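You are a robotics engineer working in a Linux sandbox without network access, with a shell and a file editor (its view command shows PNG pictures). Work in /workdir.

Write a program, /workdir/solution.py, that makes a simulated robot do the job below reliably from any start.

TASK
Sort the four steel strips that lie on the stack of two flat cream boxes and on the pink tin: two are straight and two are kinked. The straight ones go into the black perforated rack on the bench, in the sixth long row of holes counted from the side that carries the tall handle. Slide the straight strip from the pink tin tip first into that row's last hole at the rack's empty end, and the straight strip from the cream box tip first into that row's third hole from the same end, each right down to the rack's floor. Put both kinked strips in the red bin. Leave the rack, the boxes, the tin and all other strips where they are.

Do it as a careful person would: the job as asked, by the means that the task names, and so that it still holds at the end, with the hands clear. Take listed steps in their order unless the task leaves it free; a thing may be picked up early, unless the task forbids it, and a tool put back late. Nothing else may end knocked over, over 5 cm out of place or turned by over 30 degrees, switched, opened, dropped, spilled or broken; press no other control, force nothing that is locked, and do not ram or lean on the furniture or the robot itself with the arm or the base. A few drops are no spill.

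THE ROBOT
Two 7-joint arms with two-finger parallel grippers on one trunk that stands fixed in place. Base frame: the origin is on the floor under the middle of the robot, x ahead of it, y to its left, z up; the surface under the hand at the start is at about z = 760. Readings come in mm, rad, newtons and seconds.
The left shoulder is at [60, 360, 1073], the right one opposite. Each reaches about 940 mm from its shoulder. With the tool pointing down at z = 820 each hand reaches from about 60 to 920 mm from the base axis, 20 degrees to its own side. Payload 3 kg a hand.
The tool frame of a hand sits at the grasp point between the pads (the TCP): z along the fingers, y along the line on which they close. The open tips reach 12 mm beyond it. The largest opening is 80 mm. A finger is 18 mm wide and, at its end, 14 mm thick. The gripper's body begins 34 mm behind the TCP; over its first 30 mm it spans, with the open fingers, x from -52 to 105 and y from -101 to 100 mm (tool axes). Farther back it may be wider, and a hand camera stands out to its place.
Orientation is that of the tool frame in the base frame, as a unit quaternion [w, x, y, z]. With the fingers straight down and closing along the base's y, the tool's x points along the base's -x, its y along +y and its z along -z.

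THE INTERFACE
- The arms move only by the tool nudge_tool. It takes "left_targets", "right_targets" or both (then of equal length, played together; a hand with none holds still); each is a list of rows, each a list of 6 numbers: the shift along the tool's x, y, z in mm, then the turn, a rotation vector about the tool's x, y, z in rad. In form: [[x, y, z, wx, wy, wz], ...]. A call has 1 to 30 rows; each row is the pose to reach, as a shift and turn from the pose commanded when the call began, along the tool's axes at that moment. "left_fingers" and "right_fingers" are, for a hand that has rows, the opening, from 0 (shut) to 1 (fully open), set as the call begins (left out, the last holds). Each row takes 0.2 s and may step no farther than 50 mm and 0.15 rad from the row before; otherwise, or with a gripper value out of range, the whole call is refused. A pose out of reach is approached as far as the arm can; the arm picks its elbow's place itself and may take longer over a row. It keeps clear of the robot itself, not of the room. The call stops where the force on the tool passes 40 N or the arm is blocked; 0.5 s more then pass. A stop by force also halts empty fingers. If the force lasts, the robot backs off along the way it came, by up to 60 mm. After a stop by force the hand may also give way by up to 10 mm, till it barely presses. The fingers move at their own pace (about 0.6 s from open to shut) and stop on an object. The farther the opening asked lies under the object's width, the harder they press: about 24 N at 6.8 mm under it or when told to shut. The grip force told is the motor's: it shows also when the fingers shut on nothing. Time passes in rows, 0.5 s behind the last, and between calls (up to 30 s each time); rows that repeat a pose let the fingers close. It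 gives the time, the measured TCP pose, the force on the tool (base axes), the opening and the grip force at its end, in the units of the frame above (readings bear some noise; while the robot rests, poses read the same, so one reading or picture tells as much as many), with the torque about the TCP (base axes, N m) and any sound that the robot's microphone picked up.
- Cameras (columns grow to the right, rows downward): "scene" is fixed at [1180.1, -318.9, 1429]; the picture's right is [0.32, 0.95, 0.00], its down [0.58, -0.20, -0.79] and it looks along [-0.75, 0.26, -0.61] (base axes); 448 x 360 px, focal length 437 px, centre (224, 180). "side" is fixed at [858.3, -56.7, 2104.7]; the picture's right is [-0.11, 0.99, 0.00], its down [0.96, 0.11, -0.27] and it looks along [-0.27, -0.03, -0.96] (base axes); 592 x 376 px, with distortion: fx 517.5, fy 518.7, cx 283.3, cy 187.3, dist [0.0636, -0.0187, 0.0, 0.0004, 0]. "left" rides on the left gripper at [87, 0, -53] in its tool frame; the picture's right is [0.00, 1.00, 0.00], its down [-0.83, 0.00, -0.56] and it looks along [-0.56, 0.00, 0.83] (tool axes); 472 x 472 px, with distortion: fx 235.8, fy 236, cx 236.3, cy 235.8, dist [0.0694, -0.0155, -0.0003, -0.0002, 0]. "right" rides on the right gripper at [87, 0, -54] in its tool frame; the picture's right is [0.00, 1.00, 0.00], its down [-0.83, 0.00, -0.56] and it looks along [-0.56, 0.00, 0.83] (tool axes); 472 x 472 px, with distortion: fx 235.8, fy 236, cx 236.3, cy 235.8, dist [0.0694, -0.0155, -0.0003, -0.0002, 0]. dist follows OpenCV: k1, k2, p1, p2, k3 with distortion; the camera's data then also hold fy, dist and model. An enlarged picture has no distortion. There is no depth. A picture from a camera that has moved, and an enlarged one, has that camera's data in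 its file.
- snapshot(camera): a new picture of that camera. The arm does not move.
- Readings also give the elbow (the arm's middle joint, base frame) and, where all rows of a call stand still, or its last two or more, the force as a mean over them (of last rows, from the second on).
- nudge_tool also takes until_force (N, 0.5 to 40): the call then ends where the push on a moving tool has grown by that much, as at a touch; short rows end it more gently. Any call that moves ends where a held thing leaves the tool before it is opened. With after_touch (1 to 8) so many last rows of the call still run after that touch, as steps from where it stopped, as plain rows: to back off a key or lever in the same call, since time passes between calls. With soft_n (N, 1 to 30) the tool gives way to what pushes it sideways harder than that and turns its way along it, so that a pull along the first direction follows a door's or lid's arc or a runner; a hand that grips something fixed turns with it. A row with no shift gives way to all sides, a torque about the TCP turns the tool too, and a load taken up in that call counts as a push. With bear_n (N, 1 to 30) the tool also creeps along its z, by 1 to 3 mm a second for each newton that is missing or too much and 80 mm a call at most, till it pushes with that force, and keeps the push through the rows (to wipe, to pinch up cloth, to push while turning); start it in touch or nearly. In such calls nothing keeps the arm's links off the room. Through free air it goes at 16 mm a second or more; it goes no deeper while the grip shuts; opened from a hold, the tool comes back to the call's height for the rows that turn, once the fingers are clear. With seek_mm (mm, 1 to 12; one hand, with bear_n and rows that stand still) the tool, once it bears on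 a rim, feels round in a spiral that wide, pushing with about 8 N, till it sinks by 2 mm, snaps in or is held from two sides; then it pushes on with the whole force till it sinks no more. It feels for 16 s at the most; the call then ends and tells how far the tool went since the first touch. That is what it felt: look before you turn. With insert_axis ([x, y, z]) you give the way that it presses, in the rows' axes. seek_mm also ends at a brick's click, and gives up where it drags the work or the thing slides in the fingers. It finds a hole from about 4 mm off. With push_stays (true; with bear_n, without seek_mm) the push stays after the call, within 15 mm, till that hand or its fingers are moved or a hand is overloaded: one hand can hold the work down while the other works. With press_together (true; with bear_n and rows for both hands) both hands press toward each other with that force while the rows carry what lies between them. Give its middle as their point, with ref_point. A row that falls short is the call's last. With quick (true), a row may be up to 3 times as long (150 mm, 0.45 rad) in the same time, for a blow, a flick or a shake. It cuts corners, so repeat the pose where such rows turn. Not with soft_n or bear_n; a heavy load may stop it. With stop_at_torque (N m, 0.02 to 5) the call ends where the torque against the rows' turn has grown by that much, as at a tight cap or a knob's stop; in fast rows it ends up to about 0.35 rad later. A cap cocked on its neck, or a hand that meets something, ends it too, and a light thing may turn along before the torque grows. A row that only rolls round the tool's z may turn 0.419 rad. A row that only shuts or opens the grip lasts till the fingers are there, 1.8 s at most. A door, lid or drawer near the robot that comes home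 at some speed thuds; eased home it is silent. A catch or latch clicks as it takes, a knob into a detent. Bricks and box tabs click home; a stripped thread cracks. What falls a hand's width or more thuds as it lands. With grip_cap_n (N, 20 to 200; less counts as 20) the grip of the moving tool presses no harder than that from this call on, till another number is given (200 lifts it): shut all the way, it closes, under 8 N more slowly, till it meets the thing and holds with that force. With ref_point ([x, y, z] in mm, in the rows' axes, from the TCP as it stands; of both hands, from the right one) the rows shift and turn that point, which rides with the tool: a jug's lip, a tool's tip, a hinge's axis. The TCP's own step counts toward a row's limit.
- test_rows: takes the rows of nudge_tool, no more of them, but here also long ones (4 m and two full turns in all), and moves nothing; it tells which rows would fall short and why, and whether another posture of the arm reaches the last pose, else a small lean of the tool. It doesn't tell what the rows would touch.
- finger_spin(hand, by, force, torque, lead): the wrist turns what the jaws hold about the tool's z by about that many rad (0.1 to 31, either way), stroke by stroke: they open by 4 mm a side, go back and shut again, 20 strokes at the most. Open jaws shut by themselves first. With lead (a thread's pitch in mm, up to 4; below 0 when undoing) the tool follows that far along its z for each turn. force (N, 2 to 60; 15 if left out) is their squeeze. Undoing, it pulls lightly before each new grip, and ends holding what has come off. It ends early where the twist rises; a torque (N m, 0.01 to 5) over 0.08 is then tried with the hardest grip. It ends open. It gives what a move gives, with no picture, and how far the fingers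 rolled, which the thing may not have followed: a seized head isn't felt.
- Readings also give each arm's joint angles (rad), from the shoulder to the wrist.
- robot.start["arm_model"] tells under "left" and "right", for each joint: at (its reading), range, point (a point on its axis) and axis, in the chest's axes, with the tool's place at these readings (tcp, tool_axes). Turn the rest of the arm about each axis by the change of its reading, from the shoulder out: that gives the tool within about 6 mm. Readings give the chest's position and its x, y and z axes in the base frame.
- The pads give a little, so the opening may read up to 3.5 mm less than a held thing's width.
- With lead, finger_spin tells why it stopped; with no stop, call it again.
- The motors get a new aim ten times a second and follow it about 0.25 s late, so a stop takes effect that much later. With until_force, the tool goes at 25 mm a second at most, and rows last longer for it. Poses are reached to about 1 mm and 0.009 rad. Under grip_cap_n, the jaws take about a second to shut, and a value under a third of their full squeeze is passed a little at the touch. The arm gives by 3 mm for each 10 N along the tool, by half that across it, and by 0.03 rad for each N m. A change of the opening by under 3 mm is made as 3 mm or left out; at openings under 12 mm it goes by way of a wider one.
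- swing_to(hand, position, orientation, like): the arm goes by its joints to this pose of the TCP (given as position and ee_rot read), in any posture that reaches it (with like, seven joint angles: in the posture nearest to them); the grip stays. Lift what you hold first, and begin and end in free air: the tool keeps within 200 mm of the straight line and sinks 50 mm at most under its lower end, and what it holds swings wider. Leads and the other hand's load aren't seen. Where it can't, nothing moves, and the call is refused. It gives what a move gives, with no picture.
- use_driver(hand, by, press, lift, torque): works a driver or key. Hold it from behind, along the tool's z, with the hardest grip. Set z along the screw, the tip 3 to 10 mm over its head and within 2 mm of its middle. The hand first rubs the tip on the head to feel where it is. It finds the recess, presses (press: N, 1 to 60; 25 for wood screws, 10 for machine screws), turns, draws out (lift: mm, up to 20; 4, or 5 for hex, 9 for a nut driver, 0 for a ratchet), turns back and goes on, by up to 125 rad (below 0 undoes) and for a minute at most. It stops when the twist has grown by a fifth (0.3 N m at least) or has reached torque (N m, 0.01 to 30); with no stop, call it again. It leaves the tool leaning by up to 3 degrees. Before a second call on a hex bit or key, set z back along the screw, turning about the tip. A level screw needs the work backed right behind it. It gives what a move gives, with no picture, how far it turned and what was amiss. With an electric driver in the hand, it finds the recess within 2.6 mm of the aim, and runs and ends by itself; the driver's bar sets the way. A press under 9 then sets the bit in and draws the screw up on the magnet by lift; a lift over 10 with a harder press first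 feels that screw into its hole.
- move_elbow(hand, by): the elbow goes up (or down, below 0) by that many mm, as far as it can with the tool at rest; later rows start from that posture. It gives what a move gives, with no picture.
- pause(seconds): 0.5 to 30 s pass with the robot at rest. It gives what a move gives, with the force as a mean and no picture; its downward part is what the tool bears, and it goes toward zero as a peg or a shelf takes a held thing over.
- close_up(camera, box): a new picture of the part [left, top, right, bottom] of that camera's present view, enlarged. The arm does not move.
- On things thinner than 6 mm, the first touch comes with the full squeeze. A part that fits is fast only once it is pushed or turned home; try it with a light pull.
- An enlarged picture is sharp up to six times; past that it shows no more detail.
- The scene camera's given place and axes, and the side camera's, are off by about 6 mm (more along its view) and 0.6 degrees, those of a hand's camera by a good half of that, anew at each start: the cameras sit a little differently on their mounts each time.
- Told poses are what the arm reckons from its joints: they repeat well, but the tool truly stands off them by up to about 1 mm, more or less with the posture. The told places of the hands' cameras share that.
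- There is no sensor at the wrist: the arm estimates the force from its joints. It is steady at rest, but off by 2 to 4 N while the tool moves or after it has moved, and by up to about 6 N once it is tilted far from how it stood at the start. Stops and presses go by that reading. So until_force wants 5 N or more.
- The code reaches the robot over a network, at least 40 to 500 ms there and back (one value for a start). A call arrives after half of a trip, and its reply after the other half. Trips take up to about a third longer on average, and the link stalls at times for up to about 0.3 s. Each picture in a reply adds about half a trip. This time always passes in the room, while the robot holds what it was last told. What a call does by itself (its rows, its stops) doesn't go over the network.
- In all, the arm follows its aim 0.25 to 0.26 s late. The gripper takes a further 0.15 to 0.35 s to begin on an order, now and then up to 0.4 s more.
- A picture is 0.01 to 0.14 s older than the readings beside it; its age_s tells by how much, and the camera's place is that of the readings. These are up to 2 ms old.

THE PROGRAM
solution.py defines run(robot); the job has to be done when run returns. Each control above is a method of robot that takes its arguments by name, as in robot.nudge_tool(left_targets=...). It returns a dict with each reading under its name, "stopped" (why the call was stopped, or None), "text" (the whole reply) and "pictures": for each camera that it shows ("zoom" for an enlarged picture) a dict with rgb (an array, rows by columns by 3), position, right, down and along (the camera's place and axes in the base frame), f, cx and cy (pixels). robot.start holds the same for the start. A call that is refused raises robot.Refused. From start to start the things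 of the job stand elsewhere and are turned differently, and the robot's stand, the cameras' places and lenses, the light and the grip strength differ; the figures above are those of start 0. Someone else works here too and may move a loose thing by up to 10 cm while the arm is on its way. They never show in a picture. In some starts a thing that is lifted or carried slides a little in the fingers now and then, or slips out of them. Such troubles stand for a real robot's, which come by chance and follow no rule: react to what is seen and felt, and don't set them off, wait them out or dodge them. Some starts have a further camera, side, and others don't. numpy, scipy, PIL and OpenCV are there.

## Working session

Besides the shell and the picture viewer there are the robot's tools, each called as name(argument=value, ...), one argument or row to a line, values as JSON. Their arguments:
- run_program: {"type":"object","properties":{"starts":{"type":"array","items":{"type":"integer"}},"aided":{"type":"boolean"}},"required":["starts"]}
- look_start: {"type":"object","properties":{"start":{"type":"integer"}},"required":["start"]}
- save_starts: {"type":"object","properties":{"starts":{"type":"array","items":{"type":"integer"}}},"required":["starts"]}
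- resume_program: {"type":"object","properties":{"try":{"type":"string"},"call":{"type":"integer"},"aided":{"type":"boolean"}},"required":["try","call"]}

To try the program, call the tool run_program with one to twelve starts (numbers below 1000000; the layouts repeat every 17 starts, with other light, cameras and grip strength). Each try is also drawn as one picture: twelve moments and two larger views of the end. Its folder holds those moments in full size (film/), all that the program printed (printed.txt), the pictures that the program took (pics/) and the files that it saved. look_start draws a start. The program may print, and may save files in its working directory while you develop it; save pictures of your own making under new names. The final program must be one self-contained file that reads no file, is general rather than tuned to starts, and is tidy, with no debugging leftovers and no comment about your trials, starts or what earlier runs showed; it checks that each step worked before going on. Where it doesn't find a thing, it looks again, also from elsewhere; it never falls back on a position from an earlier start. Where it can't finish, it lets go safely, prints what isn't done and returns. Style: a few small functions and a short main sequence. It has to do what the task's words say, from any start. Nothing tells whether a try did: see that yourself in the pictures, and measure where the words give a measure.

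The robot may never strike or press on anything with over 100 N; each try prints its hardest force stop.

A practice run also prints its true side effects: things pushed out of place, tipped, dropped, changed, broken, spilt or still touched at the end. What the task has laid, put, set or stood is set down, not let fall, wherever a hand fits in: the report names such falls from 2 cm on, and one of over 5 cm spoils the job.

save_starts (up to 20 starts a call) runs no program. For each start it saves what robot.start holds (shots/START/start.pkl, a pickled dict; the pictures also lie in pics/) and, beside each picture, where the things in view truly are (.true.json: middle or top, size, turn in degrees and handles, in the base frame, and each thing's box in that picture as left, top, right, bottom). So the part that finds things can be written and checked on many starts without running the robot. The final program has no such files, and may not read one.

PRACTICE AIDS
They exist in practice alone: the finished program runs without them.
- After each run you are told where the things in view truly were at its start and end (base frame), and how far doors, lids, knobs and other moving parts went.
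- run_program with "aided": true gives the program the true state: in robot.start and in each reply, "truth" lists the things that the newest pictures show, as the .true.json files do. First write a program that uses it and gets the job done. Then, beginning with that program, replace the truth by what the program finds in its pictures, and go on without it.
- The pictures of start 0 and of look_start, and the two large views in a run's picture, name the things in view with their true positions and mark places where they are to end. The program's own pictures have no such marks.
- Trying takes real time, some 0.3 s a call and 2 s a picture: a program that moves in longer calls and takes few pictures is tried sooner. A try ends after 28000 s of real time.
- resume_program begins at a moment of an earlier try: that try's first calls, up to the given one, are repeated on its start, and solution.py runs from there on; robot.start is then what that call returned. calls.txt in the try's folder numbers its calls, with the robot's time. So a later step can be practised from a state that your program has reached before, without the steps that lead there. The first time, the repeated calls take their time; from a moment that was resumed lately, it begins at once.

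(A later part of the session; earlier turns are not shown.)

View /workdir/o1.png

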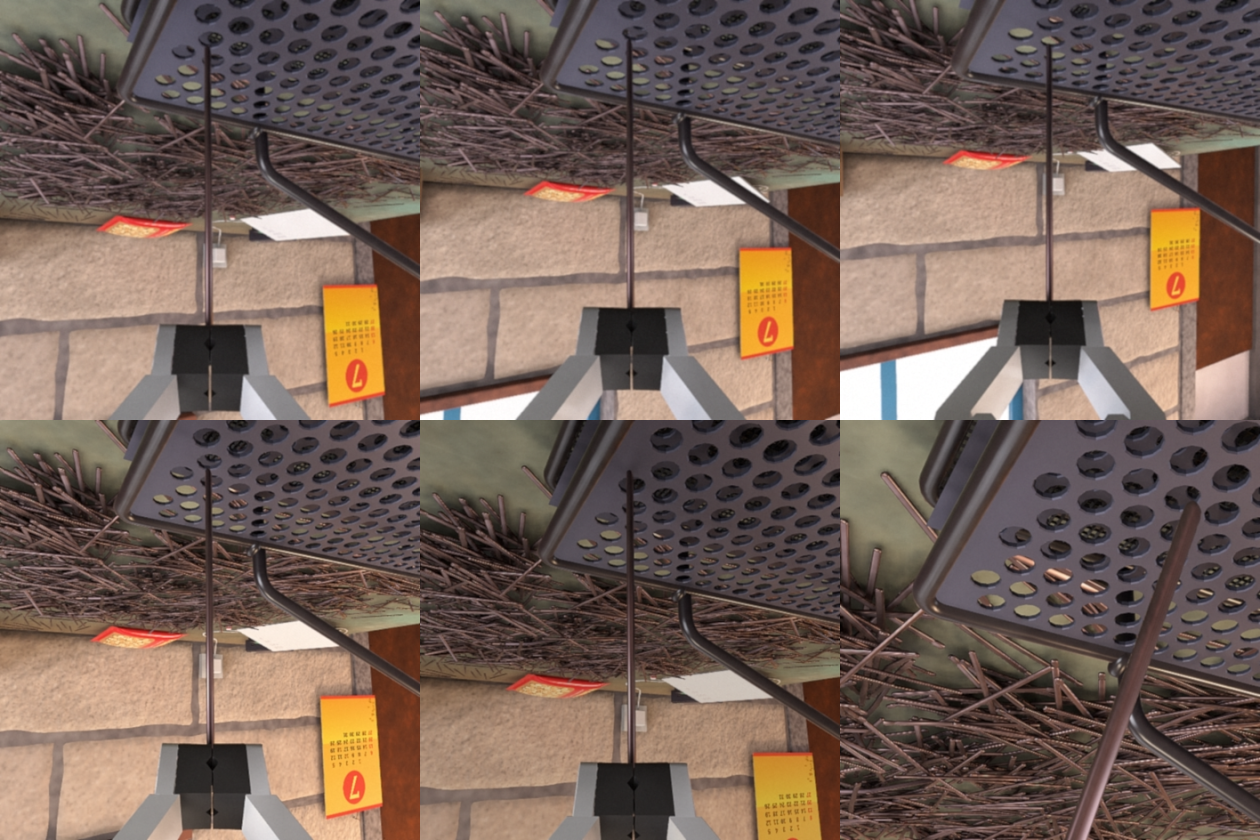

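```bash
cd /workdir && cat main.py
```

```text
"""Sorts four steel strips: the straight ones into the rack, the kinked ones into the red bin.

The right arm does the work, guided by its own camera. Lengths are in mm, angles in degrees.
"""
import math
from collections import namedtuple

import cv2
import numpy as np
from scipy import ndimage
from scipy.optimize import least_squares
from scipy.spatial.transform import Rotation

# The things: their sizes, and the heights of their surfaces.
BENCH = 760
LENGTH, NECK = 104.5, 7  # of a strip, and from the end of its head to its neck
PLATE, RACK_DEPTH = BENCH + 70, 40
ROWS, ROW_GAP, PITCH, HOLE_RADIUS = 13, 11.45, 13.15, 4.65
TARGET_ROW = 6
BIN_CORNERS = np.array([(i * x, j * y, BENCH + z) for x, y, z in ((74, 117, 124), (66, 105, 0))
                        for i in (-1, 1) for j in (-1, 1)])

# The hand.
PAD = np.array([0.9, 45, 1.3])  # middle of a wide open finger pad, in the tool frame
SLANT = 43  # lean of the fingers on a straight strip; the rest of a right angle then stands it up
APPROACH = -64  # yaw of the hand against the rows, which keeps it off the handle and the rack
LOOKOUTS = [(430, 130, -15), (600, 60, 0), (520, -60, -10), (400, 230, 0),
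            (540, -300, -15), (420, -450, -15), (660, -380, -15)]  # x, y, lean
UP = np.array([0, 0, 1.0])


class Failed(Exception):
    """A step did not work out."""


# ---------------------------------------------------------------- geometry

def unit(vector):
    return np.asarray(vector, float) / np.linalg.norm(vector)


def heading(yaw):
    return np.array([np.cos(np.radians(yaw)), np.sin(np.radians(yaw)), 0])


def wrap(angle, period=360):
    return (angle + period / 2) % period - period / 2


def turn(axis, angle):
    return Rotation.from_rotvec(np.radians(angle) * axis).as_matrix()


def facing(yaw, lean, camera_ahead=False):
    """Tool axes with the fingers down, leaning toward yaw."""
    side = 1 if camera_ahead else -1
    return turn(UP, yaw) @ turn(heading(90), -lean) @ np.diag([side, -side, -1])


def square(centre, half):
    return np.array([centre + half * np.array([i, j, 0]) for i in (-1, 1) for j in (-1, 1)])


class View:
    """A picture together with the camera that took it."""

    def __init__(self, picture, shift=0):
        self.rgb = picture['rgb']
        self.eye = np.array(picture['position']) + shift
        lens = [[picture['f'], 0, picture['cx']], [0, picture['f'], picture['cy']], [0, 0, 1]]
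        self.matrix = np.array(lens) @ [picture[axis] for axis in ('right', 'down', 'along')]

    def pixels(self, points):
        seen = (points - self.eye) @ self.matrix.T
        return seen[..., :2] / np.maximum(seen[..., 2:], 1)

    def ray(self, pixel):
        return unit(np.linalg.solve(self.matrix, [*pixel, 1]))

    def at_height(self, ray, height):
        return self.eye + ray * (height - self.eye[2]) / ray[2]

    def patch(self, origin, down, rows, right, columns):
        """The picture redrawn on a plane, at the given distances along two of its axes."""
        grid = origin + np.outer(rows, down)[:, None] + np.outer(columns, right)
        blank = np.median(self.rgb[::8, ::8], (0, 1)).tolist()
        return cv2.remap(self.rgb, self.pixels(grid).astype(np.float32), None, cv2.INTER_LINEAR, borderValue=blank)


# ---------------------------------------------------------------- the arm

class Arm:
    def __init__(self, robot, side):
        self.robot, self.side = robot, side
        self.camera_error, self.taken_at = np.zeros(3), None
        self.read(robot.start)
        self.camera = View(robot.start['pictures'][side])  # kept in the tool frame
        self.camera.eye = self.to_tool(self.camera.eye)
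        self.camera.matrix = self.camera.matrix @ self.axes

    def read(self, reply):
        self.position = np.array(reply[self.side + '_position'])
        self.axes = Rotation.from_quat(np.roll(reply[self.side + '_ee_rot'], -1)).as_matrix()
        self.opening = reply[self.side + '_grip_width']
        squeezing = reply[self.side + '_gripper_force'] > 8
        self.holds = (0.15 if squeezing else 1) < self.opening < 6  # a strip on its edge sinks into the pads
        return not reply.get('stopped')

    def to_base(self, points):
        return self.position + points @ self.axes.T

    def to_tool(self, points):
        return (points - self.position) @ self.axes

    def posture(self, position, axes):
        """Joint angles that reach a pose with the elbow up and far from the limits."""
        model = {key: np.array(value) for key, value in self.robot.start['arm_model'][self.side].items()}
        goal = position - self.robot.start['chest position']
        middle, play = model['range'].mean(1), np.ptp(model['range'], axis=1) / 2

        def miss(angles):
            tcp, tool = model['tcp'], model['tool_axes'].T
            turns = Rotation.from_rotvec(model['axis'] * (angles - model['at'])[:, None]).as_matrix()
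            for joint, point in zip(turns[::-1], model['point'][::-1]):
                tcp, tool = joint @ (tcp - point) + point, joint @ tool
            return np.r_[tcp - goal, 200 * (tool - axes).ravel(), 3 * angles[2], 2 * ((angles - middle) / play) ** 3]

        x, y, _ = goal - model['point'][0]
        seeds = [[np.arctan2(y, x) * model['axis'][0, 2], 0.4, 0, 2, wrist, 0.8, -0.8] for wrist in (-1.8, 0, 1.8)]
        fits = [least_squares(miss, seed, bounds=model['range'].T, max_nfev=40) for seed in seeds]
        return min(fits, key=lambda fit: fit.cost).x

    def swing(self, position, axes, detours=2):
        """Goes to a pose through free air, by way of a higher point if the direct way is refused."""
        quaternion = np.roll(Rotation.from_matrix(axes).as_quat(), 1)
        try:
            reply = self.robot.swing_to(hand=self.side, position=position.tolist(), orientation=quaternion.tolist(),
                                        like=self.posture(position, axes).tolist())
        except self.robot.Refused:
            if not detours:
                raise
            self.swing((self.position + position) / 2 + [-40, 0, 60], axes, detours - 1)
            self.swing(position, axes, detours - 1)
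        else:
            if not self.read(reply):
                raise Failed(reply['stopped'])

    def move(self, position, axes=None, step=25, rest=0, fingers=None, **options):
        """Goes to a pose in a straight line; False if it was stopped on the way."""
        shift = self.to_tool(position)
        twist = Rotation.from_matrix(self.axes.T @ (self.axes if axes is None else axes)).as_rotvec()
        count = int(min(1 + max(np.linalg.norm(shift) / step, np.linalg.norm(twist) / 0.12), 30 - rest))
        shares = np.minimum(np.arange(1, count + rest + 1) / count, 1)
        options[self.side + '_targets'] = np.outer(shares, np.r_[shift, twist]).tolist()
        if fingers is not None:
            options[self.side + '_fingers'] = fingers
        return self.read(self.robot.nudge_tool(**options))

    def set_fingers(self, opening):
        self.move(self.position, rest=10, fingers=opening, grip_cap_n=20)

    def look(self, points=None, margin=12):
        """A new picture, enlarged round the given points."""
        size = len(self.camera.rgb)
        middle, half = np.full(2, size / 2), size / 2
        if points is not None:
            pixels = self.camera.pixels(self.to_tool(points) - self.camera_error)
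            half = min(half, np.ptp(pixels, axis=0).max() / 2 + margin)
            middle = np.clip((pixels.min(0) + pixels.max(0)) / 2, half, size - half)
        reply = self.robot.close_up(camera=self.side, box=np.r_[middle - half, middle + half].tolist())
        return View(reply['pictures']['zoom'], self.axes @ self.camera_error)


# ---------------------------------------------------------------- finding level things

def shade(rgb):
    return np.log(rgb.astype(np.float32) + 12)


def lightness(rgb):
    return shade(rgb).min(2)


def pinkness(rgb):
    red, green, blue = cv2.split(rgb.astype(np.float32))
    return np.clip(np.minimum(red - green, 2 * blue - 0.7 * red) / 60, 0, 1)


def thinness(rgb):
    return np.tanh(np.linalg.norm(shade(rgb) - shade(cv2.medianBlur(rgb, 19)), axis=2) / 0.3)


def edginess(rgb):
    slopes = np.gradient(cv2.GaussianBlur(shade(rgb), (0, 0), 0.7), axis=(0, 1))
    return np.tanh(np.linalg.norm(np.dstack(slopes), axis=2) / 0.1)


def roundness(rgb):
    """High where the colour differs from that of a whole ring round it, as in a hole."""
    image = cv2.GaussianBlur(shade(rgb), (0, 0), 1.5)
    ring = (np.roll(image, np.round(8.6 * heading(yaw)[:2]).astype(int), (0, 1)) for yaw in range(0, 360, 15))
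    contrast = np.min([np.linalg.norm(side - image, axis=2) for side in ring], 0)
    return np.clip(ndimage.grey_opening(contrast, 3) / 0.04 - 0.5, 0, 1)


def rectangle(length, width):
    def stencil(u, v):
        out = np.maximum(abs(u) - length / 2, abs(v) - width / 2)
        return (out < 0) & (out > -25), (out > 0) & (out < 15)
    return stencil


def wire(*corners):
    def stencil(u, v):
        spot, gaps = np.dstack([u, v]), []
        for a, b in zip(np.array(corners), np.array(corners[1:])):
            share = np.clip((spot - a) @ (b - a) / ((b - a) @ (b - a)), 0, 1)
            gaps.append(np.linalg.norm(spot - a - share[..., None] * (b - a), axis=2))
        gap = np.min(gaps, 0)
        return gap < 1.8, (gap > 3) & (gap < 6)
    return stencil


def dark_bar(u, v):
    along = (u > 10) & (u < 110)
    return along & (abs(v) > 9) & (abs(v) < 20), along & (abs(v) < 5)


def lattice(u, v):
    """Row, number in that row and distance of the nearest point of the rack's grid of holes.

    u runs from the target row's last hole into the rack, v away from the side with the handle.
    """
    row = np.round(v / ROW_GAP)
    number = np.round(u / PITCH - row % 2 / 2)
    return row + TARGET_ROW, number + 1, np.hypot(u - (number + row % 2 / 2) * PITCH, v - row * ROW_GAP)


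def rack_end(u, v):
    row, number, gap = lattice(u, v)
    points = (gap < 1.6) & (row >= 0) & (row <= ROWS + 1) & (number >= 0) & (number <= 5)
    holes = points & (row >= 1) & (row <= ROWS) & (number >= 1)
    return holes, points & ~holes


def hole_rims(u, v):
    row, number, gap = lattice(u, v)
    near = (abs(row - TARGET_ROW) <= 3) & (number >= 1) & (number <= 4)
    return near & (abs(gap - HOLE_RADIUS) < 0.4), near & (gap > HOLE_RADIUS + 0.6)


# A stencil tells where the feature should be high and where low; least is the lowest difference that counts.
Pattern = namedtuple('Pattern', 'stencil feature radius cell least')
Spot = namedtuple('Spot', 'place yaw score pattern', defaults=(0, 0, None))
Support = namedtuple('Support', 'pattern size height')
BOX = Support(Pattern(rectangle(220, 300), lightness, 210, 3, 0.55), np.array([220, 300]), BENCH + 96)
TIN = Support(Pattern(rectangle(80, 80), pinkness, 80, 2, 0.35), np.array([80, 80]), BENCH + 116)
RACK_END = Pattern(rack_end, roundness, 114, 0.75, 0.5)
HOLE_RIMS = Pattern(hole_rims, edginess, 66, 0.3, 0.3)
HANDLE = Pattern(dark_bar, lightness, 115, 1.5, 0.2)

# A kind of strip: its looks, the tool axes for taking one that points ahead, and its head's place in the jaws.
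Kind = namedtuple('Kind', 'patterns axes head')
STRAIGHT = Kind([Pattern(wire((-51, 0), (51, 0)), thinness, 60, 0.75, 0.3)],
                facing(0, SLANT, camera_ahead=True), np.array([-5, 0, 3]))
KINKED = Kind([Pattern(wire((-51, 0), (18, 0), (50, side)), thinness, 63, 0.75, 0.3) for side in (-20, 20)],
              facing(0, -8), np.array([6, 0, 7.5]))


def best(spots):
    return max(filter(None, spots), key=lambda spot: spot.score, default=None)


def match(view, pattern, near, reach, turns):
    """Where a pattern fits best, within reach of a spot and turned from it by one of turns; or None."""
    size = round(pattern.radius / pattern.cell)
    slack = np.round(np.broadcast_to(reach, 2) / pattern.cell)
    rows, columns = (np.arange(-size - more, size + more + 1) * pattern.cell for more in slack)
    axes = np.array([heading(near.yaw), heading(near.yaw + 90)])
    image = pattern.feature(view.patch(near.place, axes[0], rows, axes[1], columns))
    high, low = pattern.stencil(*np.mgrid[-size:size + 1, -size:size + 1] * pattern.cell)
    weights = (high / high.sum() - low / low.sum()).astype(np.float32)
    spots = []
    for angle in turns:
        turned = cv2.warpAffine(weights, cv2.getRotationMatrix2D((size, size), float(angle), 1), weights.shape)
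        _, score, _, index = cv2.minMaxLoc(cv2.matchTemplate(image, turned, cv2.TM_CCORR))
        spots.append(Spot(near.place + (index[::-1] - slack) * pattern.cell @ axes, near.yaw + angle, score, pattern))
    return best(spot for spot in spots if spot.score > pattern.least)


def search(arm, name, finder, first=0):
    """Looks from one lookout after another till the finder finds its thing."""
    for x, y, lean in sorted(LOOKOUTS, key=lambda lookout: math.dist(lookout, LOOKOUTS[first])):
        arm.swing(np.array([x, y, BENCH + 420.0]), facing(0, lean))
        found = finder(arm)
        if found:
            return found
    raise Failed(f'{name} is not to be seen')


def find_below(view, pattern, height, turns):
    return match(view, pattern, Spot(np.array([view.eye[0] + 200, view.eye[1], height])), 300, turns)


def find_top(arm, support=BOX):
    return find_below(arm.look(), support.pattern, support.height, range(-90, 90, 3))


def find_rack(arm):
    """The target row's last hole at the empty end, provided the handle stands on the side it is counted from."""
    view = arm.look()
    rack = find_below(view, RACK_END, PLATE, range(0, 360, 2))
    if not rack:
        return None
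    foot = rack.place + 316 * heading(rack.yaw) - TARGET_ROW * ROW_GAP * heading(rack.yaw + 90)
    x, y, _ = foot - view.eye
    return rack if match(view, HANDLE, Spot(foot, np.degrees(np.arctan2(y, x))), (0, 35), range(-6, 7, 2)) else None


def find_bin(arm):
    """Fits the bin's outline to the red in a new picture; its yaw is that of its short side."""
    view = arm.look()
    red, green, blue = cv2.split(cv2.blur(view.rgb, (3, 3)).astype(np.float32))
    _, labels, stats, _ = cv2.connectedComponentsWithStats(np.uint8(red > 0.95 * (green + blue) + 10))
    pixels = np.argwhere((labels > 0) & (stats[labels, cv2.CC_STAT_AREA] > 2000))[:, ::-1]
    if not len(pixels):
        return None
    ways = np.array([heading(yaw)[:2] for yaw in range(0, 360, 10)]).T
    extent = (pixels @ ways).max(0)

    def miss(pose):
        return (view.pixels(BIN_CORNERS @ turn(UP, pose[2]).T + [*pose[:2], 0]) @ ways).max(0) - extent

    x, y, _ = view.at_height(view.ray(pixels.mean(0)), BENCH + 90)
    fit = min((least_squares(miss, [x, y, yaw], loss='soft_l1') for yaw in range(0, 180, 30)), key=lambda fit: fit.cost)
    return Spot(np.array([*fit.x[:2], BENCH]), fit.x[2]) if np.median(abs(fit.fun)) < 5 else None


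def calibrate(arm):
    """Finds where the camera really sits from how it sees the open pads against the box."""
< truncated lines 342-398 >
...None or not arm.holds:
        raise Failed('the strip is not seen in the hand')
    return view, seen


def measure_grip(arm, grip):
    """Head and tip of the strip in the jaws, in the tool frame, given where they were last known to be."""
    view, (start, end) = trace_held(arm, grip)
    steps, jump = jumps(view, start, end, 0.4 * arm.opening)
    jump[abs(steps) > 8] = 0
    head = start + unit(end - start) * (steps[jump.argmax()] if jump.max() > 0.15 else 0)
    ray = unit(end - view.eye)
    nearest = view.eye + ray * (ray @ (head - view.eye))
    tip = nearest + ray * np.sqrt(max(LENGTH ** 2 - math.dist(head, nearest) ** 2, 0))
    return arm.to_tool(np.array([head, tip]))


def orient(view, strip):
    """Centres a lying straight strip between its ends, with its yaw from the end with the neck to the tip."""
    way = heading(strip.yaw)
    steps, jump = jumps(view, strip.place - way * LENGTH / 2, strip.place, 2.8)
    shifts, blurred = np.arange(-6, 6, 0.25), ndimage.gaussian_filter1d(jump, 3)
    shift = shifts[np.argmax(np.interp(shifts, steps, blurred) * np.interp(shifts + LENGTH, steps, blurred))]
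    near, far = (jump[abs(steps - shift - neck) < 2].max() for neck in (NECK, LENGTH - NECK))
    if max(near, far) < 1.6 * min(near, far):
        raise Failed("the strip's head cannot be told from its tip")
    return strip._replace(place=strip.place + way * shift, yaw=strip.yaw + (180 if far > near else 0))


def examine(arm, strip, kind):
    """Looks closely at a lying strip, and makes sure that it is of the kind that is wanted."""
    view = arm.look(strip.place + np.outer([-75, 75], heading(strip.yaw)))
    turns = np.r_[-6:6.1:0.5, 174:186.1:0.5]
    strip = best(match(view, pattern, strip, 25, turns) for pattern in STRAIGHT.patterns + KINKED.patterns)
    if not strip or strip.pattern not in kind.patterns:
        raise Failed('no such strip lies there')
    return orient(view, strip) if kind is STRAIGHT else strip


# ---------------------------------------------------------------- taking a strip

def find_strip(arm, support, kind):
    """The support's top and a strip of that kind on it; or None."""
    top = find_top(arm, support)
    if not top:
        return None
    view = arm.look(square(top.place, support.size.max() / 2 + 25))
    level = top._replace(place=top.place + UP * 1.5)
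    strip = best(match(view, pattern, level, support.size / 2 - 5, range(0, 360, 2)) for pattern in kind.patterns)
    return strip and (top, strip)


def overhang(point, top, support):
    """How far a point lies beyond the edge of a support."""
    return max(abs((point - top.place) @ turn(UP, top.yaw))[:2] - support.size / 2)


def free_edge(arm, top, support):
    """A clear place for a strip that points away from the robot, with its head over the support's near edge."""
    view = arm.look(square(top.place, support.size.max() / 2 + 25))
    lanes = []
    for y in range(-120, 121, 10):
        line = top.place + [0, y, 0] + np.outer(np.arange(-200, 1), heading(0))
        if overhang(line[-1], top, support) < -25:
            edge = next(point for point in line if overhang(point, top, support) < 0)
            lane = view.patch(edge, heading(0), np.arange(8, 70), heading(90), np.arange(-28, 28))
            lanes.append(Spot(edge + heading(0) * (LENGTH / 2 - 22), score=-thinness(lane).mean() - abs(y) / 2000))
    return best(lanes).place


def lay_at(arm, strip, place):
    """Pinches a strip that lies flat, and lays it down at a place, pointing away from the robot."""
    yaw = strip.yaw % 180
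    arm.swing(strip.place + UP * 60, facing(yaw, 0))
    arm.set_fingers(0.2)
    arm.move(strip.place + UP * 18, step=10)
    arm.move(strip.place + UP * 4, step=1, until_force=6)
    height = arm.position[2] - place[2]
    arm.set_fingers(0)
    arm.move(arm.position + UP * 7, step=2)
    for share in (0.5, 1):
        arm.move(arm.position, facing(yaw - share * wrap(strip.yaw), 0))
    arm.move(place + UP * (height + 7), step=8)
    arm.move(arm.position - UP * 5, step=2, until_force=6)
    on_edge = arm.holds and arm.opening < 2
    arm.set_fingers(0.2)
    if on_edge:  # a finger tips it flat again
        arm.move(arm.position + heading(-90) * 13, step=3)
    arm.move(arm.position + UP * 80)
    arm.set_fingers(1)


def ready_strip(arm, support, kind):
    """Finds a strip whose head overhangs toward the robot; one that lies otherwise is first laid so."""
    for _ in range(4):
        top, strip = search(arm, 'the strip', lambda arm: find_strip(arm, support, kind))
        lookout = arm.position, arm.axes
        arm.swing(strip.place + [-35, 0, 50], kind.axes)
        strip = examine(arm, strip, kind)
        if abs(wrap(strip.yaw)) < 20 and overhang(strip.place - heading(strip.yaw) * LENGTH / 2, top, support) > 3:
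            return strip
        arm.swing(*lookout)
        lay_at(arm, strip, free_edge(arm, top, support))
    raise Failed("the strip's head cannot be reached")


def over_head(strip, kind, height):
    axes = turn(UP, strip.yaw) @ kind.axes
    return strip.place - heading(strip.yaw) * LENGTH / 2 - axes @ kind.head + UP * height, axes


def straddle(arm, strip, kind):
    """Lowers the fingers round a strip's head. Where they meet the edge, the strip is drawn farther over it."""
    for _ in range(4):
        arm.move(*over_head(strip, kind, 35 if kind is STRAIGHT else 45), rest=4, fingers=1)
        strip = examine(arm, strip, kind)
        if abs(wrap(strip.yaw)) > 30:
            raise Failed('the strip has been turned')
        arm.set_fingers(0.25)
        arm.move(*over_head(strip, kind, 20))
        if arm.move(*over_head(strip, kind, 0), step=5, until_force=8):
            return strip
        arm.set_fingers(0)
        arm.move(arm.position + UP * 2 - heading(strip.yaw) * 7, step=2)
        arm.set_fingers(0.25)
    raise Failed("the fingers do not get round the strip's head")


def pick(arm, support, kind):
    """Takes a strip by its overhanging head; gives its head and tip in the tool frame."""
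    strip = straddle(arm, ready_strip(arm, support, kind), kind)
    arm.taken_at = arm.position, arm.axes
    arm.set_fingers(0)
    arm.move(*over_head(strip, kind, 30), step=10)
    arm.move(*over_head(strip, kind, 150), step=20)
    if not arm.holds:
        raise Failed('the fingers did not get hold of the strip')
    return np.array([kind.head, kind.head + heading(0) @ kind.axes * LENGTH])


def let_go(arm):
    """Lifts the hand clear, and lays a strip that it still holds back where it took it."""
    arm.move(np.r_[arm.position[:2], max(arm.position[2], BENCH + 250)], step=10)
    if arm.holds:
        position, axes = arm.taken_at
        arm.swing(position + UP * 150, axes)
        arm.move(position + UP * 30, axes)
        arm.move(position + UP, axes, step=2, until_force=6)
        arm.set_fingers(0.25)
        arm.move(position + UP * 150)
    arm.set_fingers(1)


# ---------------------------------------------------------------- into the rack

def hole_at(rack, number):
    return rack.place + heading(rack.yaw) * PITCH * (number - 1)


def refit_rack(view, pattern, rack, reach, turns, rises):
    levels = [Spot(np.r_[rack.place[:2], PLATE + rise], rack.yaw) for rise in rises]
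    return best(match(view, pattern, level, reach, turns) for level in levels)


def count_holes(arm, rack):
    """Counts the rows and the holes again, till the rack's empty end lies in the middle of the picture."""
    for _ in range(3):
        arm.swing(rack.place + UP * 190 - heading(rack.yaw + APPROACH) * 20, facing(rack.yaw + APPROACH, 20))
        seen = refit_rack(arm.look(square(hole_at(rack, 3), 95)), RACK_END, rack, 50, range(-5, 6), (-2, 0, 2))
        if seen and math.dist(seen.place, rack.place) < 20:
            return seen
        rack = seen or search(arm, 'the rack', find_rack, first=1)
    raise Failed("the rack's end cannot be made out")


def upright(rack, grip, tip, tilt=0):
    """The pose that stands the strip on its tip at a point, with its head tilted toward the rack's end."""
    axes = facing(rack.yaw + APPROACH, 90 - SLANT)
    plumb = Rotation.from_rotvec(np.cross(axes @ unit(grip[1] - grip[0]), -UP)).as_matrix()
    axes = turn(heading(rack.yaw - 90), tilt) @ plumb @ axes
    return tip - axes @ grip[1], axes


def aim(arm, rack, grip, number):
    """Hovers with the tip over a hole till new measurements of strip and rack agree that it is there."""
    for _ in range(4):
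        arm.move(*upright(rack, grip, hole_at(rack, number) + UP * 12), step=15, rest=1)
        grip = measure_grip(arm, grip)
        rack = refit_rack(arm.look(square(hole_at(rack, 2), 28)), HOLE_RIMS, rack, 5.5, (-1, 0, 1), np.r_[-4:4.1:0.5])
        if not rack:
            raise Failed('the holes are not to be seen')
        if math.dist(arm.to_base(grip[1]), hole_at(rack, number) + UP * 12) < 2:
            break
    return rack, grip


def enter(arm, rack, grip, number):
    """Lowers the tip into a hole, and tells whether the strip is seen to go into that very one."""
    hole = hole_at(rack, number)
    if not all(arm.move(*upright(rack, grip, hole + UP * height), step=1.5, until_force=6) for height in (4, -10)):
        return False
    view, (_, end) = trace_held(arm, grip)
    near_rim = hole - heading(rack.yaw + APPROACH) * HOLE_RADIUS
    return math.dist(view.at_height(end - view.eye, hole[2]), near_rim) < PITCH / 2


def sink(arm, rack, grip, number, tilt):
    """Slides the strip on to the floor, feeling for the hole in the lower plate; tells whether it got through."""
    floor = hole_at(rack, number) - UP * RACK_DEPTH
    for foot in [floor] + [floor + 2 * heading(yaw) for yaw in range(0, 360, 90)]:
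        if foot is not floor:
            arm.move(arm.position + UP * 5, step=3)
            arm.move(*upright(rack, grip, np.r_[foot[:2], arm.to_base(grip[1])[2]]), step=2)
        if arm.move(*upright(rack, grip, foot + UP * 5), step=1.5, until_force=6):
            foot = foot + heading(rack.yaw) * np.radians(tilt) * RACK_DEPTH * 0.65
            arm.move(*upright(rack, grip, foot + UP * 4, tilt), step=2)
            arm.move(*upright(rack, grip, foot - UP * 6, tilt), step=1, until_force=6)
            return True
    return False


def stands_in(arm, hole):
    """Whether a strip is seen to stand in a hole, no higher than one that is down on the floor."""
    view = arm.look(np.array([hole, hole + UP * 75]), margin=25)
    traces = (trace(view, hole, hole + UP, width, (6, 45), slack=(5, 0.28)) for width in (3.7, 2.8, 2))
    return any(seen is not None and seen[1, 2] < hole[2] - RACK_DEPTH + LENGTH + 4 for seen in traces)


def put_in_rack(arm, support, number, tilt=0):
    """Stands the straight strip from a support in a hole of the target row, counted from the empty end."""
    rack = search(arm, 'the rack', find_rack, first=1)
    grip = pick(arm, support, STRAIGHT)
    rack = count_holes(arm, rack)
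    arm.swing(*upright(rack, grip, hole_at(rack, number) + UP * 85))
    for _ in range(4):
        rack, grip = aim(arm, rack, grip, number)
        if enter(arm, rack, grip, number) and sink(arm, rack, grip, number, tilt):
            break
        arm.move(arm.position + UP * (PLATE + 12 - arm.to_base(grip[1])[2]), step=6)
    else:
        raise Failed('the strip does not go into its hole')
    arm.set_fingers(0.3)
    arm.move(arm.to_base(-60 * UP), step=15)
    if not stands_in(arm, hole_at(rack, number)):
        raise Failed('the strip is not seen to stand in its hole')
    arm.move(arm.position + UP * 90, fingers=1)


# ---------------------------------------------------------------- into the bin

def over_bin(tray, height):
    """The pose that holds a kinked strip across the bin, sloping down, with the hand's width along the bin."""
    return tray.place - heading(tray.yaw) * 38 + UP * height, facing(tray.yaw, -28)


def hover_over_bin(arm):
    """Goes over the bin till a new picture from there shows it where the hand is."""
    tray = search(arm, 'the bin', find_bin, first=4)
    tray = tray._replace(yaw=45 + wrap(tray.yaw - 45, 180))
    for _ in range(4):
        arm.swing(*over_bin(tray, 230))
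        seen = find_bin(arm) or search(arm, 'the bin', find_bin, first=4)
        turned = wrap(seen.yaw - tray.yaw, 180)
        tray = seen._replace(yaw=tray.yaw + turned)
        if math.dist(arm.position, over_bin(tray, 230)[0]) < 10 and abs(turned) < 5:
            return tray
    raise Failed('the bin cannot be made out')


def lay_down(arm, tray):
    """Lets go at the bin's floor, till shutting the fingers shows that the strip does not cling to a pad."""
    for height in (45, 52, 43, 52, 43):
        arm.move(*over_bin(tray, height), step=4, until_force=7)
        arm.set_fingers(0.25)
        arm.set_fingers(0)
        if not arm.holds:
            return


def put_in_bin(arm):
    """Lays a kinked strip from the box on the floor of the bin."""
    pick(arm, BOX, KINKED)
    for _ in range(3):
        tray = hover_over_bin(arm)
        if not arm.holds:
            raise Failed('the strip slipped out of the hand')
        arm.move(*over_bin(tray, 190))
        if arm.move(*over_bin(tray, 70), step=5, until_force=10):
            lay_down(arm, tray)
        arm.move(*over_bin(tray, 225), step=20)
        if not arm.holds:
            break
    else:
        raise Failed('the strip cannot be laid in the bin')
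    arm.set_fingers(1)
    view, floor = arm.look(square(tray.place, 90)), tray._replace(place=tray.place + UP * 6)
    if not any(match(view, pattern, floor, (40, 70), range(0, 360, 3)) for pattern in KINKED.patterns):
        raise Failed('the strip is not seen in the bin')


# ---------------------------------------------------------------- the job

def attempt(arm, name, step, *details):
    """Tries a step up to three times, and says so if it stays undone."""
    reasons = []
    for _ in range(3):
        try:
            step(arm, *details)
            return True
        except (Failed, arm.robot.Refused) as reason:
            reasons.append(str(reason))
        try:
            let_go(arm)
        except (Failed, arm.robot.Refused) as reason:
            reasons.append(f'the strip cannot be laid back: {reason}')
            break
    print(f'Not done: {name} ({"; ".join(reasons)})')
    return False


def run(robot):
    Arm(robot, 'left').move(np.array([400, 560, BENCH + 440]), step=40)  # out of the way
    arm = Arm(robot, 'right')
    if attempt(arm, 'all four strips', calibrate):
        # The first strip is left leaning toward the rack's end, out of the fingers' way for the second.
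        attempt(arm, 'straight strip from the tin into the last hole', put_in_rack, TIN, 1, 5)
        attempt(arm, 'straight strip from the box into the third hole', put_in_rack, BOX, 3)
        attempt(arm, 'first kinked strip into the bin', put_in_bin)
        attempt(arm, 'second kinked strip into the bin', put_in_bin)
```

```bash
cd /workdir && cat build.py tail.py ex2.py mkres.py ed.py stats.py rolls.py; ls runs | tail -30
```

```text
import sys
s=open('main.py').read()
def dbg(a,expr):
    global s
    assert s.count(a)==1,a
    ind=a[:len(a)-len(a.lstrip())]
    s=s.replace(a,f"{ind}_log('  ##',{expr})\n{a}")
dbg("    if scores.max() < 0.25:","'trace%d %.2f'%(shaft[1],scores.max())")
dbg("    if max(near, far) < 1.6 * min","'neck %.2f'%(max(near,far)/min(near,far)),'shift %.2f'%shift")
dbg("    return math.dist(view.at_height(end","'entry %.2f'%math.dist(view.at_height(end - view.eye, hole[2]), near_rim)")
dbg("        if abs(wrap(strip.yaw)) < 20 and","'overhang%d %.1f'%(support.height,overhang(strip.place - heading(strip.yaw) * LENGTH / 2, top, support))")
dbg("    return Spot(np.array([*fit.x[:2], BENCH])","'binres %.2f'%np.median(abs(fit.fun))")
dbg("    return rack if match(view, HANDLE","'handle %.2f'%match(view, HANDLE._replace(least=-9), Spot(foot, np.degrees(np.arctan2(y, x))), (0, 35), range(-6, 7, 2)).score")
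dbg("            return True\n    return False\n\n\ndef stands","'floor %.1f'%(arm.to_base(grip[1])[2]-floor[2])")
t=open('tail.py').read()
extra=open(sys.argv[1]).read() if len(sys.argv)>1 else ''
open('solution.py','w').write(s+extra+t)


# ======== development recorder
import pickle as _pk, functools as _ft, traceback as _tb, time as _tm
np.set_printoptions(precision=1, suppress=True, linewidth=250)
_L = []
def _log(*a): _L.append(' '.join(str(x).replace('\n', '') for x in a))
def _fmt(r):
    if isinstance(r, Spot): return f'Spot({r.place} yaw {r.yaw:.1f} score {r.score:.2f})'
    if isinstance(r, tuple): return '(' + ', '.join(map(_fmt, r)) + ')'
    if isinstance(r, (float, np.floating)): return f'{r:.3f}'
    return str(r)
def _wrap(name):
    f = globals().get(name)
    if f is None: return
    @_ft.wraps(f)
    def g(*a, **k):
        try: r = f(*a, **k)
        except Exception as e:
            _log('  !!', name, repr(e)[:200]); raise
        _log('  >>', name, _fmt(r), *[f'{n}={_fmt(getattr(g, n))}' for n in ('score', 'info') if hasattr(g, n)]); return r
    globals()[name] = g
for _n in 'find_top find_rack find_bin measure_grip examine free_edge lay_at let_go ready_strip pick count_holes aim enter sink stands_in put_in_rack put_in_bin'.split(): _wrap(_n)
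_cal = calibrate
def calibrate(arm, *a):
    r = _cal(arm, *a); _log('  >> camera_error', arm.camera_error); return r
class _Rec:
    def __init__(s, robot): s.r = robot; s.start = robot.start; s.Refused = robot.Refused; s.calls = []
    def __getattr__(s, n):
        def f(**k):
            try: r = getattr(s.r, n)(**k)
            except s.Refused as e:
                s.calls.append((n, k, str(e))); _log(len(s.calls), n, 'REFUSED', str(e)[:200], k.get('position')); raise
            s.calls.append((n, k, r))
            if 'right_position' in r: _log(len(s.calls), n, 't', r['time_s'], r['right_position'], 'F', r['right_contact_force'], 'w', r['right_grip_width'], r['right_gripper_force'], ('STOP ' + r['stopped'][:110]) if r.get('stopped') else '', ' '.join(l for l in r['text'].split('\n') if 'ound' in l or 'hear' in l)[:120])
            else: _log(len(s.calls), n)
            return r
        return f
_run = run
def run(robot):
    rec = _Rec(robot)
    try: _run(rec)
    except Exception:
        _log(_tb.format_exc()); print(_tb.format_exc()[-400:])
    open('log.txt', 'w').write('\n'.join(_L) + '\n')
    _pk.dump((dict(robot.start), rec.calls), open('rec.pkl', 'wb'))

def resumed(robot):
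    robot.start.setdefault('arm_model',{'left': {'at': [0.27908, -0.03002, 0.08971, 1.89229, 0.00262, 1.27933, 0.36792], 'range': [[-2.86234, 2.86234], [-1.72788, 1.72788], [-2.86234, 2.86234], [0.10472, 3.03687], [-2.86234, 2.86234], [-0.57596, 3.12414], [-3.64774, 2.07694]], 'point': [[60.0, 360.0, 0.0], [60.0, 360.0, 0.0], [50.9, 362.6, 315.9], [127.8, 332.9, 318.3], [493.0, 191.8, 286.9], [493.0, 191.8, 286.9], [575.1, 160.2, 179.9]], 'axis': [[0.0, 0.0, -1.0], [0.2755, 0.9613, 0.0], [0.0288, -0.0083, -0.9996], [0.3605, 0.9328, 0.0027], [-0.8937, 0.3445, 0.2875], [0.3598, 0.933, 0.0002], [0.0, -0.0003, 1.0]], 'slides': [False, False, False, False, False, False, False], 'tcp': [575.1, 160.2, 79.9], 'tool_axes': [[-1.0, 0.0001, 0.0], [0.0001, 1.0, 0.0003], [0.0, 0.0003, -1.0]]}, 'right': {'at': [0.06039, -0.41015, 0.08029, 2.37522, 0.03473, 1.17565, 0.12147], 'range': [[-2.86234, 2.86234], [-1.72788, 1.72788], [-2.86234, 2.86234], [0.10472, 3.03687], [-2.86234, 2.86234], [-0.57596, 3.12414], [-3.64774, 2.07694]], 'point': [[60.0, -360.0, 0.0], [60.0, -360.0, 0.0], [-65.8, -367.6, 289.8], [9.1, -356.5, 322.6], [392.1, -307.1, 250.8], [392.1, -307.1, 250.8], [479.4, -296.5, 143.8]], 'axis': [[0.0, 0.0, 1.0], [-0.0604, 0.9982, 0.0], [-0.3981, -0.0241, 0.917], [-0.1336, 0.9905, -0.032], [0.9162, 0.1111, -0.385], [-0.1204, 0.9927, 0.0001], [-0.0001, 0.0001, -1.0]], 'slides': [False, False, False, False, False, False, False], 'tcp': [479.4, -296.5, 43.8], 'tool_axes': [[-1.0, 0.0009, 0.0001], [0.0009, 1.0, 0.0001], [-0.0001, 0.0001, -1.0]]}})
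    robot.start['pictures']=robot.snapshot(camera='right')['pictures']
    arm=Arm(robot,'right'); arm.camera_error=np.array([6.1, -1.5, -3.4]); return arm

def run(robot):
    arm=resumed(robot); grip=np.array([STRAIGHT.head, STRAIGHT.head + heading(0) @ STRAIGHT.axes * LENGTH])
    rack=count_holes(arm,Spot(np.array([817,-79,830.]),92))
    arm.swing(*upright(rack, grip, hole_at(rack, 1) + UP * 85))
    rack,grip=aim(arm,rack,grip,1); enter(arm,rack,grip,1)
    mid=grip[1]+unit(grip[0]-grip[1])*12
    bad=(grip-mid)@turn(np.array([0,1.,0]),4).T+mid+[0,4.2,0]
    real=arm.move; n=[0]
    def mv(p,a=None,**k):
        if k.get('step')==1.5 and n[0]<2:
            n[0]+=1; real(p+UP*12,a,**k); return False
        return real(p,a,**k)
    arm.move=mv
    sink(arm,rack,grip,1,5)
    arm.set_fingers(0.3); arm.move(arm.to_base(-60 * UP), step=15); stands_in(arm,hole_at(rack,1))
import pickle,sys,re
d=sys.argv[1]; st,C=pickle.load(open(d+'/rec.pkl','rb'))
e=[float(x) for x in re.search(r'camera_error \[(.*?)\]',open(d+'/log.txt').read())[1].split()]
print(f'''
def resumed(robot):
    robot.start.setdefault('arm_model',{st['arm_model']!r})
    robot.start['pictures']=robot.snapshot(camera='right')['pictures']
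    arm=Arm(robot,'right'); arm.camera_error=np.array({e}); return arm
''')
s=open('main.py').read()
def rep(a,b,n=1):
    global s
    assert s.count(a)==n,(a,s.count(a))
    s=s.replace(a,b); open('main.py','w').write(s)
def between(a,b,new):
    global s
    i=s.index(a); j=s.index(b,i); s=s[:i]+new+s[j:]; open('main.py','w').write(s)
import re,sys,glob,numpy as np,collections
A=collections.defaultdict(list)
for d in sys.argv[1:]:
    L=open(d+'/log.txt').read().split('\n')
    for i,l in enumerate(L):
        m=re.match(r'  >> (\w+) .*Spot\(\[(.*?)\].*score (\d\.\d+)',l)
        if m and m[1]!='find_bin': A[m[1]+('@%d'%round(float(m[2].split()[2])/10) if m[1] not in('aim','count_holes') else '')].append(float(m[3]))
        if l.startswith('  ##'):
            w=l.split()[1:]
            for a,b in zip(w[::2],w[1::2]): A[a].append(float(b))
        if re.search(r'>> (enter|sink|stands_in) False|!!|REFUSED|>> find\w+ None|lay_at|Traceback',l) or ('STOP' in l and not L[i+1].startswith('  ## floor')): print(d[5:],l[:190])
        m=re.search(r' w (-?[\d.]+) ([\d.]+)',l)
        if m and float(m[1])<6: A['width' if float(m[1])>.5 else 'empty'].append(float(m[1])); A['grip'].append(float(m[2]))
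for k,v in A.items(): print(f'{k}: n={len(v)} {min(v):.2f}/{np.median(v):.2f}/{max(v):.2f}',end='; ')
import re,glob,sys
tot=0;emp=[]
for d in sorted(sum([glob.glob(a) for a in sys.argv[1:]],[])):
    try: L=open(d+'/log.txt').read().split('\n')
    except: continue
    seq=[]
    for l in L+['0 x t 0 [0] F [0] w 80 0']:
        m=re.match(r'(\d+) (\w+) t .* w ([-\d.]+) ([-\d.]+)',l)
        if not m: continue
        w,f=float(m[3]),float(m[4])
        if w<6: seq.append((int(m[1]),m[2][:2],w,f))
        elif seq:
            if max(s[2] for s in seq)<0.45: emp.append(seq[0][2:])
            else:
                tot+=1
                if min(s[2] for s in seq)<3.2 or max(s[3] for s in seq)>30:
                    out=[s for i,s in enumerate(seq) if i==0 or abs(s[2]-seq[i-1][2])>0.25 or abs(s[3]-seq[i-1][3])>4]
                    print(d[5:],out,'end',seq[-1][0])
            seq=[]
print(tot,'grips; empties',sorted(set(emp)),len(emp))
019_start1020
019_start1021
019_start1022
019_start1023
019_start1024
019_start1025
019_start1026
019_start1027
019_start1028
020_start1013
020_start1016
021_start1013
021_start1016
022_start1016
022_start1019
022_start1021
023_start1015
024_start1015
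025_start123456
025_start20001
025_start234567
025_start31337
025_start345678
025_start45678
025_start456789
025_start52011
025_start68420
025_start77777
025_start81234
025_start99991
```

```bash
cd /workdir && sed -n 336,402p main.py; cat low.py rec.py mont.py
```

```text
    return Spot(np.array([*fit.x[:2], BENCH]), fit.x[2]) if np.median(abs(fit.fun)) < 5 else None


def calibrate(arm):
    """Finds where the camera really sits from how it sees the open pads against the box."""
    box = search(arm, 'the box', find_top)
    arm.swing(box.place + [35, -25, 60], facing(0, SLANT, camera_ahead=True))
    pads = np.array([PAD, PAD * [1, -1, 1]])
    view = arm.look(arm.to_base(pads), margin=60)
    grey, expected = view.rgb.mean(2), view.pixels(arm.to_base(pads))
    column, row = expected.mean(0).astype(int)
    cream = np.median(grey[row - 40:row + 40, column - 60:column + 60])
    dark = ndimage.binary_opening(grey < 0.55 * cream, iterations=3)
    _, _, stats, middles = cv2.connectedComponentsWithStats(np.uint8(dark))
    middles = middles[1:][stats[1:, cv2.CC_STAT_AREA] > 1500]
    rays = [view.ray(middle) @ arm.axes for pixel in expected for middle in middles if np.hypot(*(middle - pixel)) < 80]
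    if len(rays) != 2:
        raise Failed('the finger pads are not to be seen')
    across = [np.eye(3) - np.outer(ray, ray) for ray in rays]
    arm.camera_error = np.linalg.solve(sum(across), across[0] @ pads[0] + across[1] @ pads[1]) - arm.camera.eye


# ---------------------------------------------------------------- measuring strips

def along_strip(view, start, end, steps, offsets):
    """The picture redrawn along a line, and the direction across it."""
    across = unit(np.cross(end - start, view.eye - start))
    return cv2.GaussianBlur(shade(view.patch(start, unit(end - start), steps, across, offsets)), (0, 0), 1), across


def jumps(view, start, end, band):
    """Distances along a strip, and how sharply the colour of a band down its middle changes at each."""
    steps = np.arange(-20, 150, 0.25)
    image, _ = along_strip(view, start, end, steps, np.linspace(-0.5, 0.5, 7) * band)
    return steps, np.linalg.norm(np.gradient(image, axis=0), axis=2).mean(1)


def trace(view, start, end, width, shaft, slack=(2, 0.1)):
    """Follows a strip that runs roughly from start toward end: where it starts and where it is last seen; or None."""
    steps, offsets = np.arange(*shaft, 0.25), np.arange(-30, 30.1, 0.25)
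    image, across = along_strip(view, start, end, steps, offsets)
    rough, edge = (np.tanh(np.linalg.norm(slope, axis=2) / 0.08) for slope in np.gradient(image, axis=(0, 1)))
    edge, half = ndimage.maximum_filter1d(edge, 3), round(2 * width)
    fit = np.minimum(np.roll(edge, half, 1), np.roll(edge, -half, 1)) - ndimage.uniform_filter1d(rough, 2 * half - 1)
    lines = np.mgrid[-slack[0]:slack[0]:0.25, -slack[1]:slack[1]:0.0025].reshape(2, -1).T
    columns = np.round((lines[:, :1] + lines[:, 1:] * steps - offsets[0]) / 0.25).astype(int)
    scores = fit[np.arange(len(steps)), columns].mean(1)
    if scores.max() < 0.25:
        return None
    offset, slope = lines[scores.argmax()]
    start, way = start + offset * across, unit(unit(end - start) + slope * across)
    steps, jump = jumps(view, start, start + way, 0.4 * width)
    grain = np.median(jump[(steps > shaft[0]) & (steps < shaft[1])])
    first = np.argmax((steps > shaft[1]) & (jump > 0.04 + 3 * grain))
    return np.array([start, start + way * steps[first + jump[first:first + 4].argmax()]]) if first else None


def trace_held(arm, grip):
    """A new picture of the strip in the jaws, and the part of it that is seen there."""
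    view = arm.look(arm.to_base(grip), margin=35)
    seen = trace(view, *arm.to_base(grip), np.clip(arm.opening + 0.4, 1.8, 3.7), (22, 80))
    if seen is None or not arm.holds:
        raise Failed('the strip is not seen in the hand')
    return view, seen


def measure_grip(arm, grip):
import re,glob,sys
from rec import *
def cases(pat,key,n,top=False):
    out=[]
    for d in sorted(glob.glob(pat)):
        c=0
        for l in open(d+'/log.txt'):
            m=re.match(r'(\d+) close_up',l)
            if m: c=int(m[1])
            m=re.search(key+r' ([-\d.]+)',l)
            if m: out.append((float(m[1]),d,c))
    return sorted(out,reverse=top)[:n]
if __name__=='__main__':
    ims=[]
    for key,n,back in (('neck',3,0),('overhang876',2,2),('trace45',1,0)):
        cs=cases('runs/01[59]_*',key,8); print(key,[(v,d[-4:],c) for v,d,c in cs])
        for v,d,c in cs[:n]: ims.append(bgr(views(d)[c-back].view.rgb))
    mont(ims,'o1.png',3,420)
import pickle,glob,re,numpy as np,cv2
import main as M
from mont import mont
from scipy.spatial.transform import Rotation
np.set_printoptions(precision=1,suppress=True,linewidth=200)
def bgr(a): return np.ascontiguousarray(np.clip(np.nan_to_num(a),0,255).astype(np.uint8)[:,:,::-1])
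def u8(a): a=np.asarray(a,float); return ((a-a.min())/(np.ptp(a)+1e-9)*255).astype(np.uint8)
class Fake:
    to_base=M.Arm.to_base; to_tool=M.Arm.to_tool
    def look(s,*a,**k): return s.view
def views(d):
    st,C=pickle.load(open(d+'/rec.pkl','rb')); last=st; out={}
    e=np.array([float(x) for x in re.search(r'camera_error \[(.*?)\]',open(d+'/log.txt').read())[1].split()])
    for i,(n,k,r) in enumerate(C):
        if isinstance(r,str): continue
        if 'right_position' in r: last=r
        else:
            a=Fake(); a.position=np.array(last['right_position']); a.axes=Rotation.from_quat(np.roll(last['right_ee_rot'],-1)).as_matrix(); a.opening=last['right_grip_width']
            a.view=M.View(r['pictures']['zoom'],a.axes@e); out[i+1]=a
    return out
import cv2,numpy as np,sys
def mont(files,out,cols=3,w=None):
    ims=[cv2.imread(f) if isinstance(f,str) else f for f in files]
    H,W=ims[0].shape[:2]
    if w: H,W=int(H*w/W),w
    ims=[cv2.resize(i if i.ndim==3 else cv2.cvtColor(i,8),(W,H),interpolation=cv2.INTER_AREA) for i in ims]
    while len(ims)%cols: ims.append(np.zeros_like(ims[0]))
    cv2.imwrite(out,np.vstack([np.hstack(ims[i:i+cols]) for i in range(0,len(ims),cols)]))
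if __name__=='__main__':
    mont(sys.argv[3:],'v/m.png',int(sys.argv[1]),int(sys.argv[2]))
```

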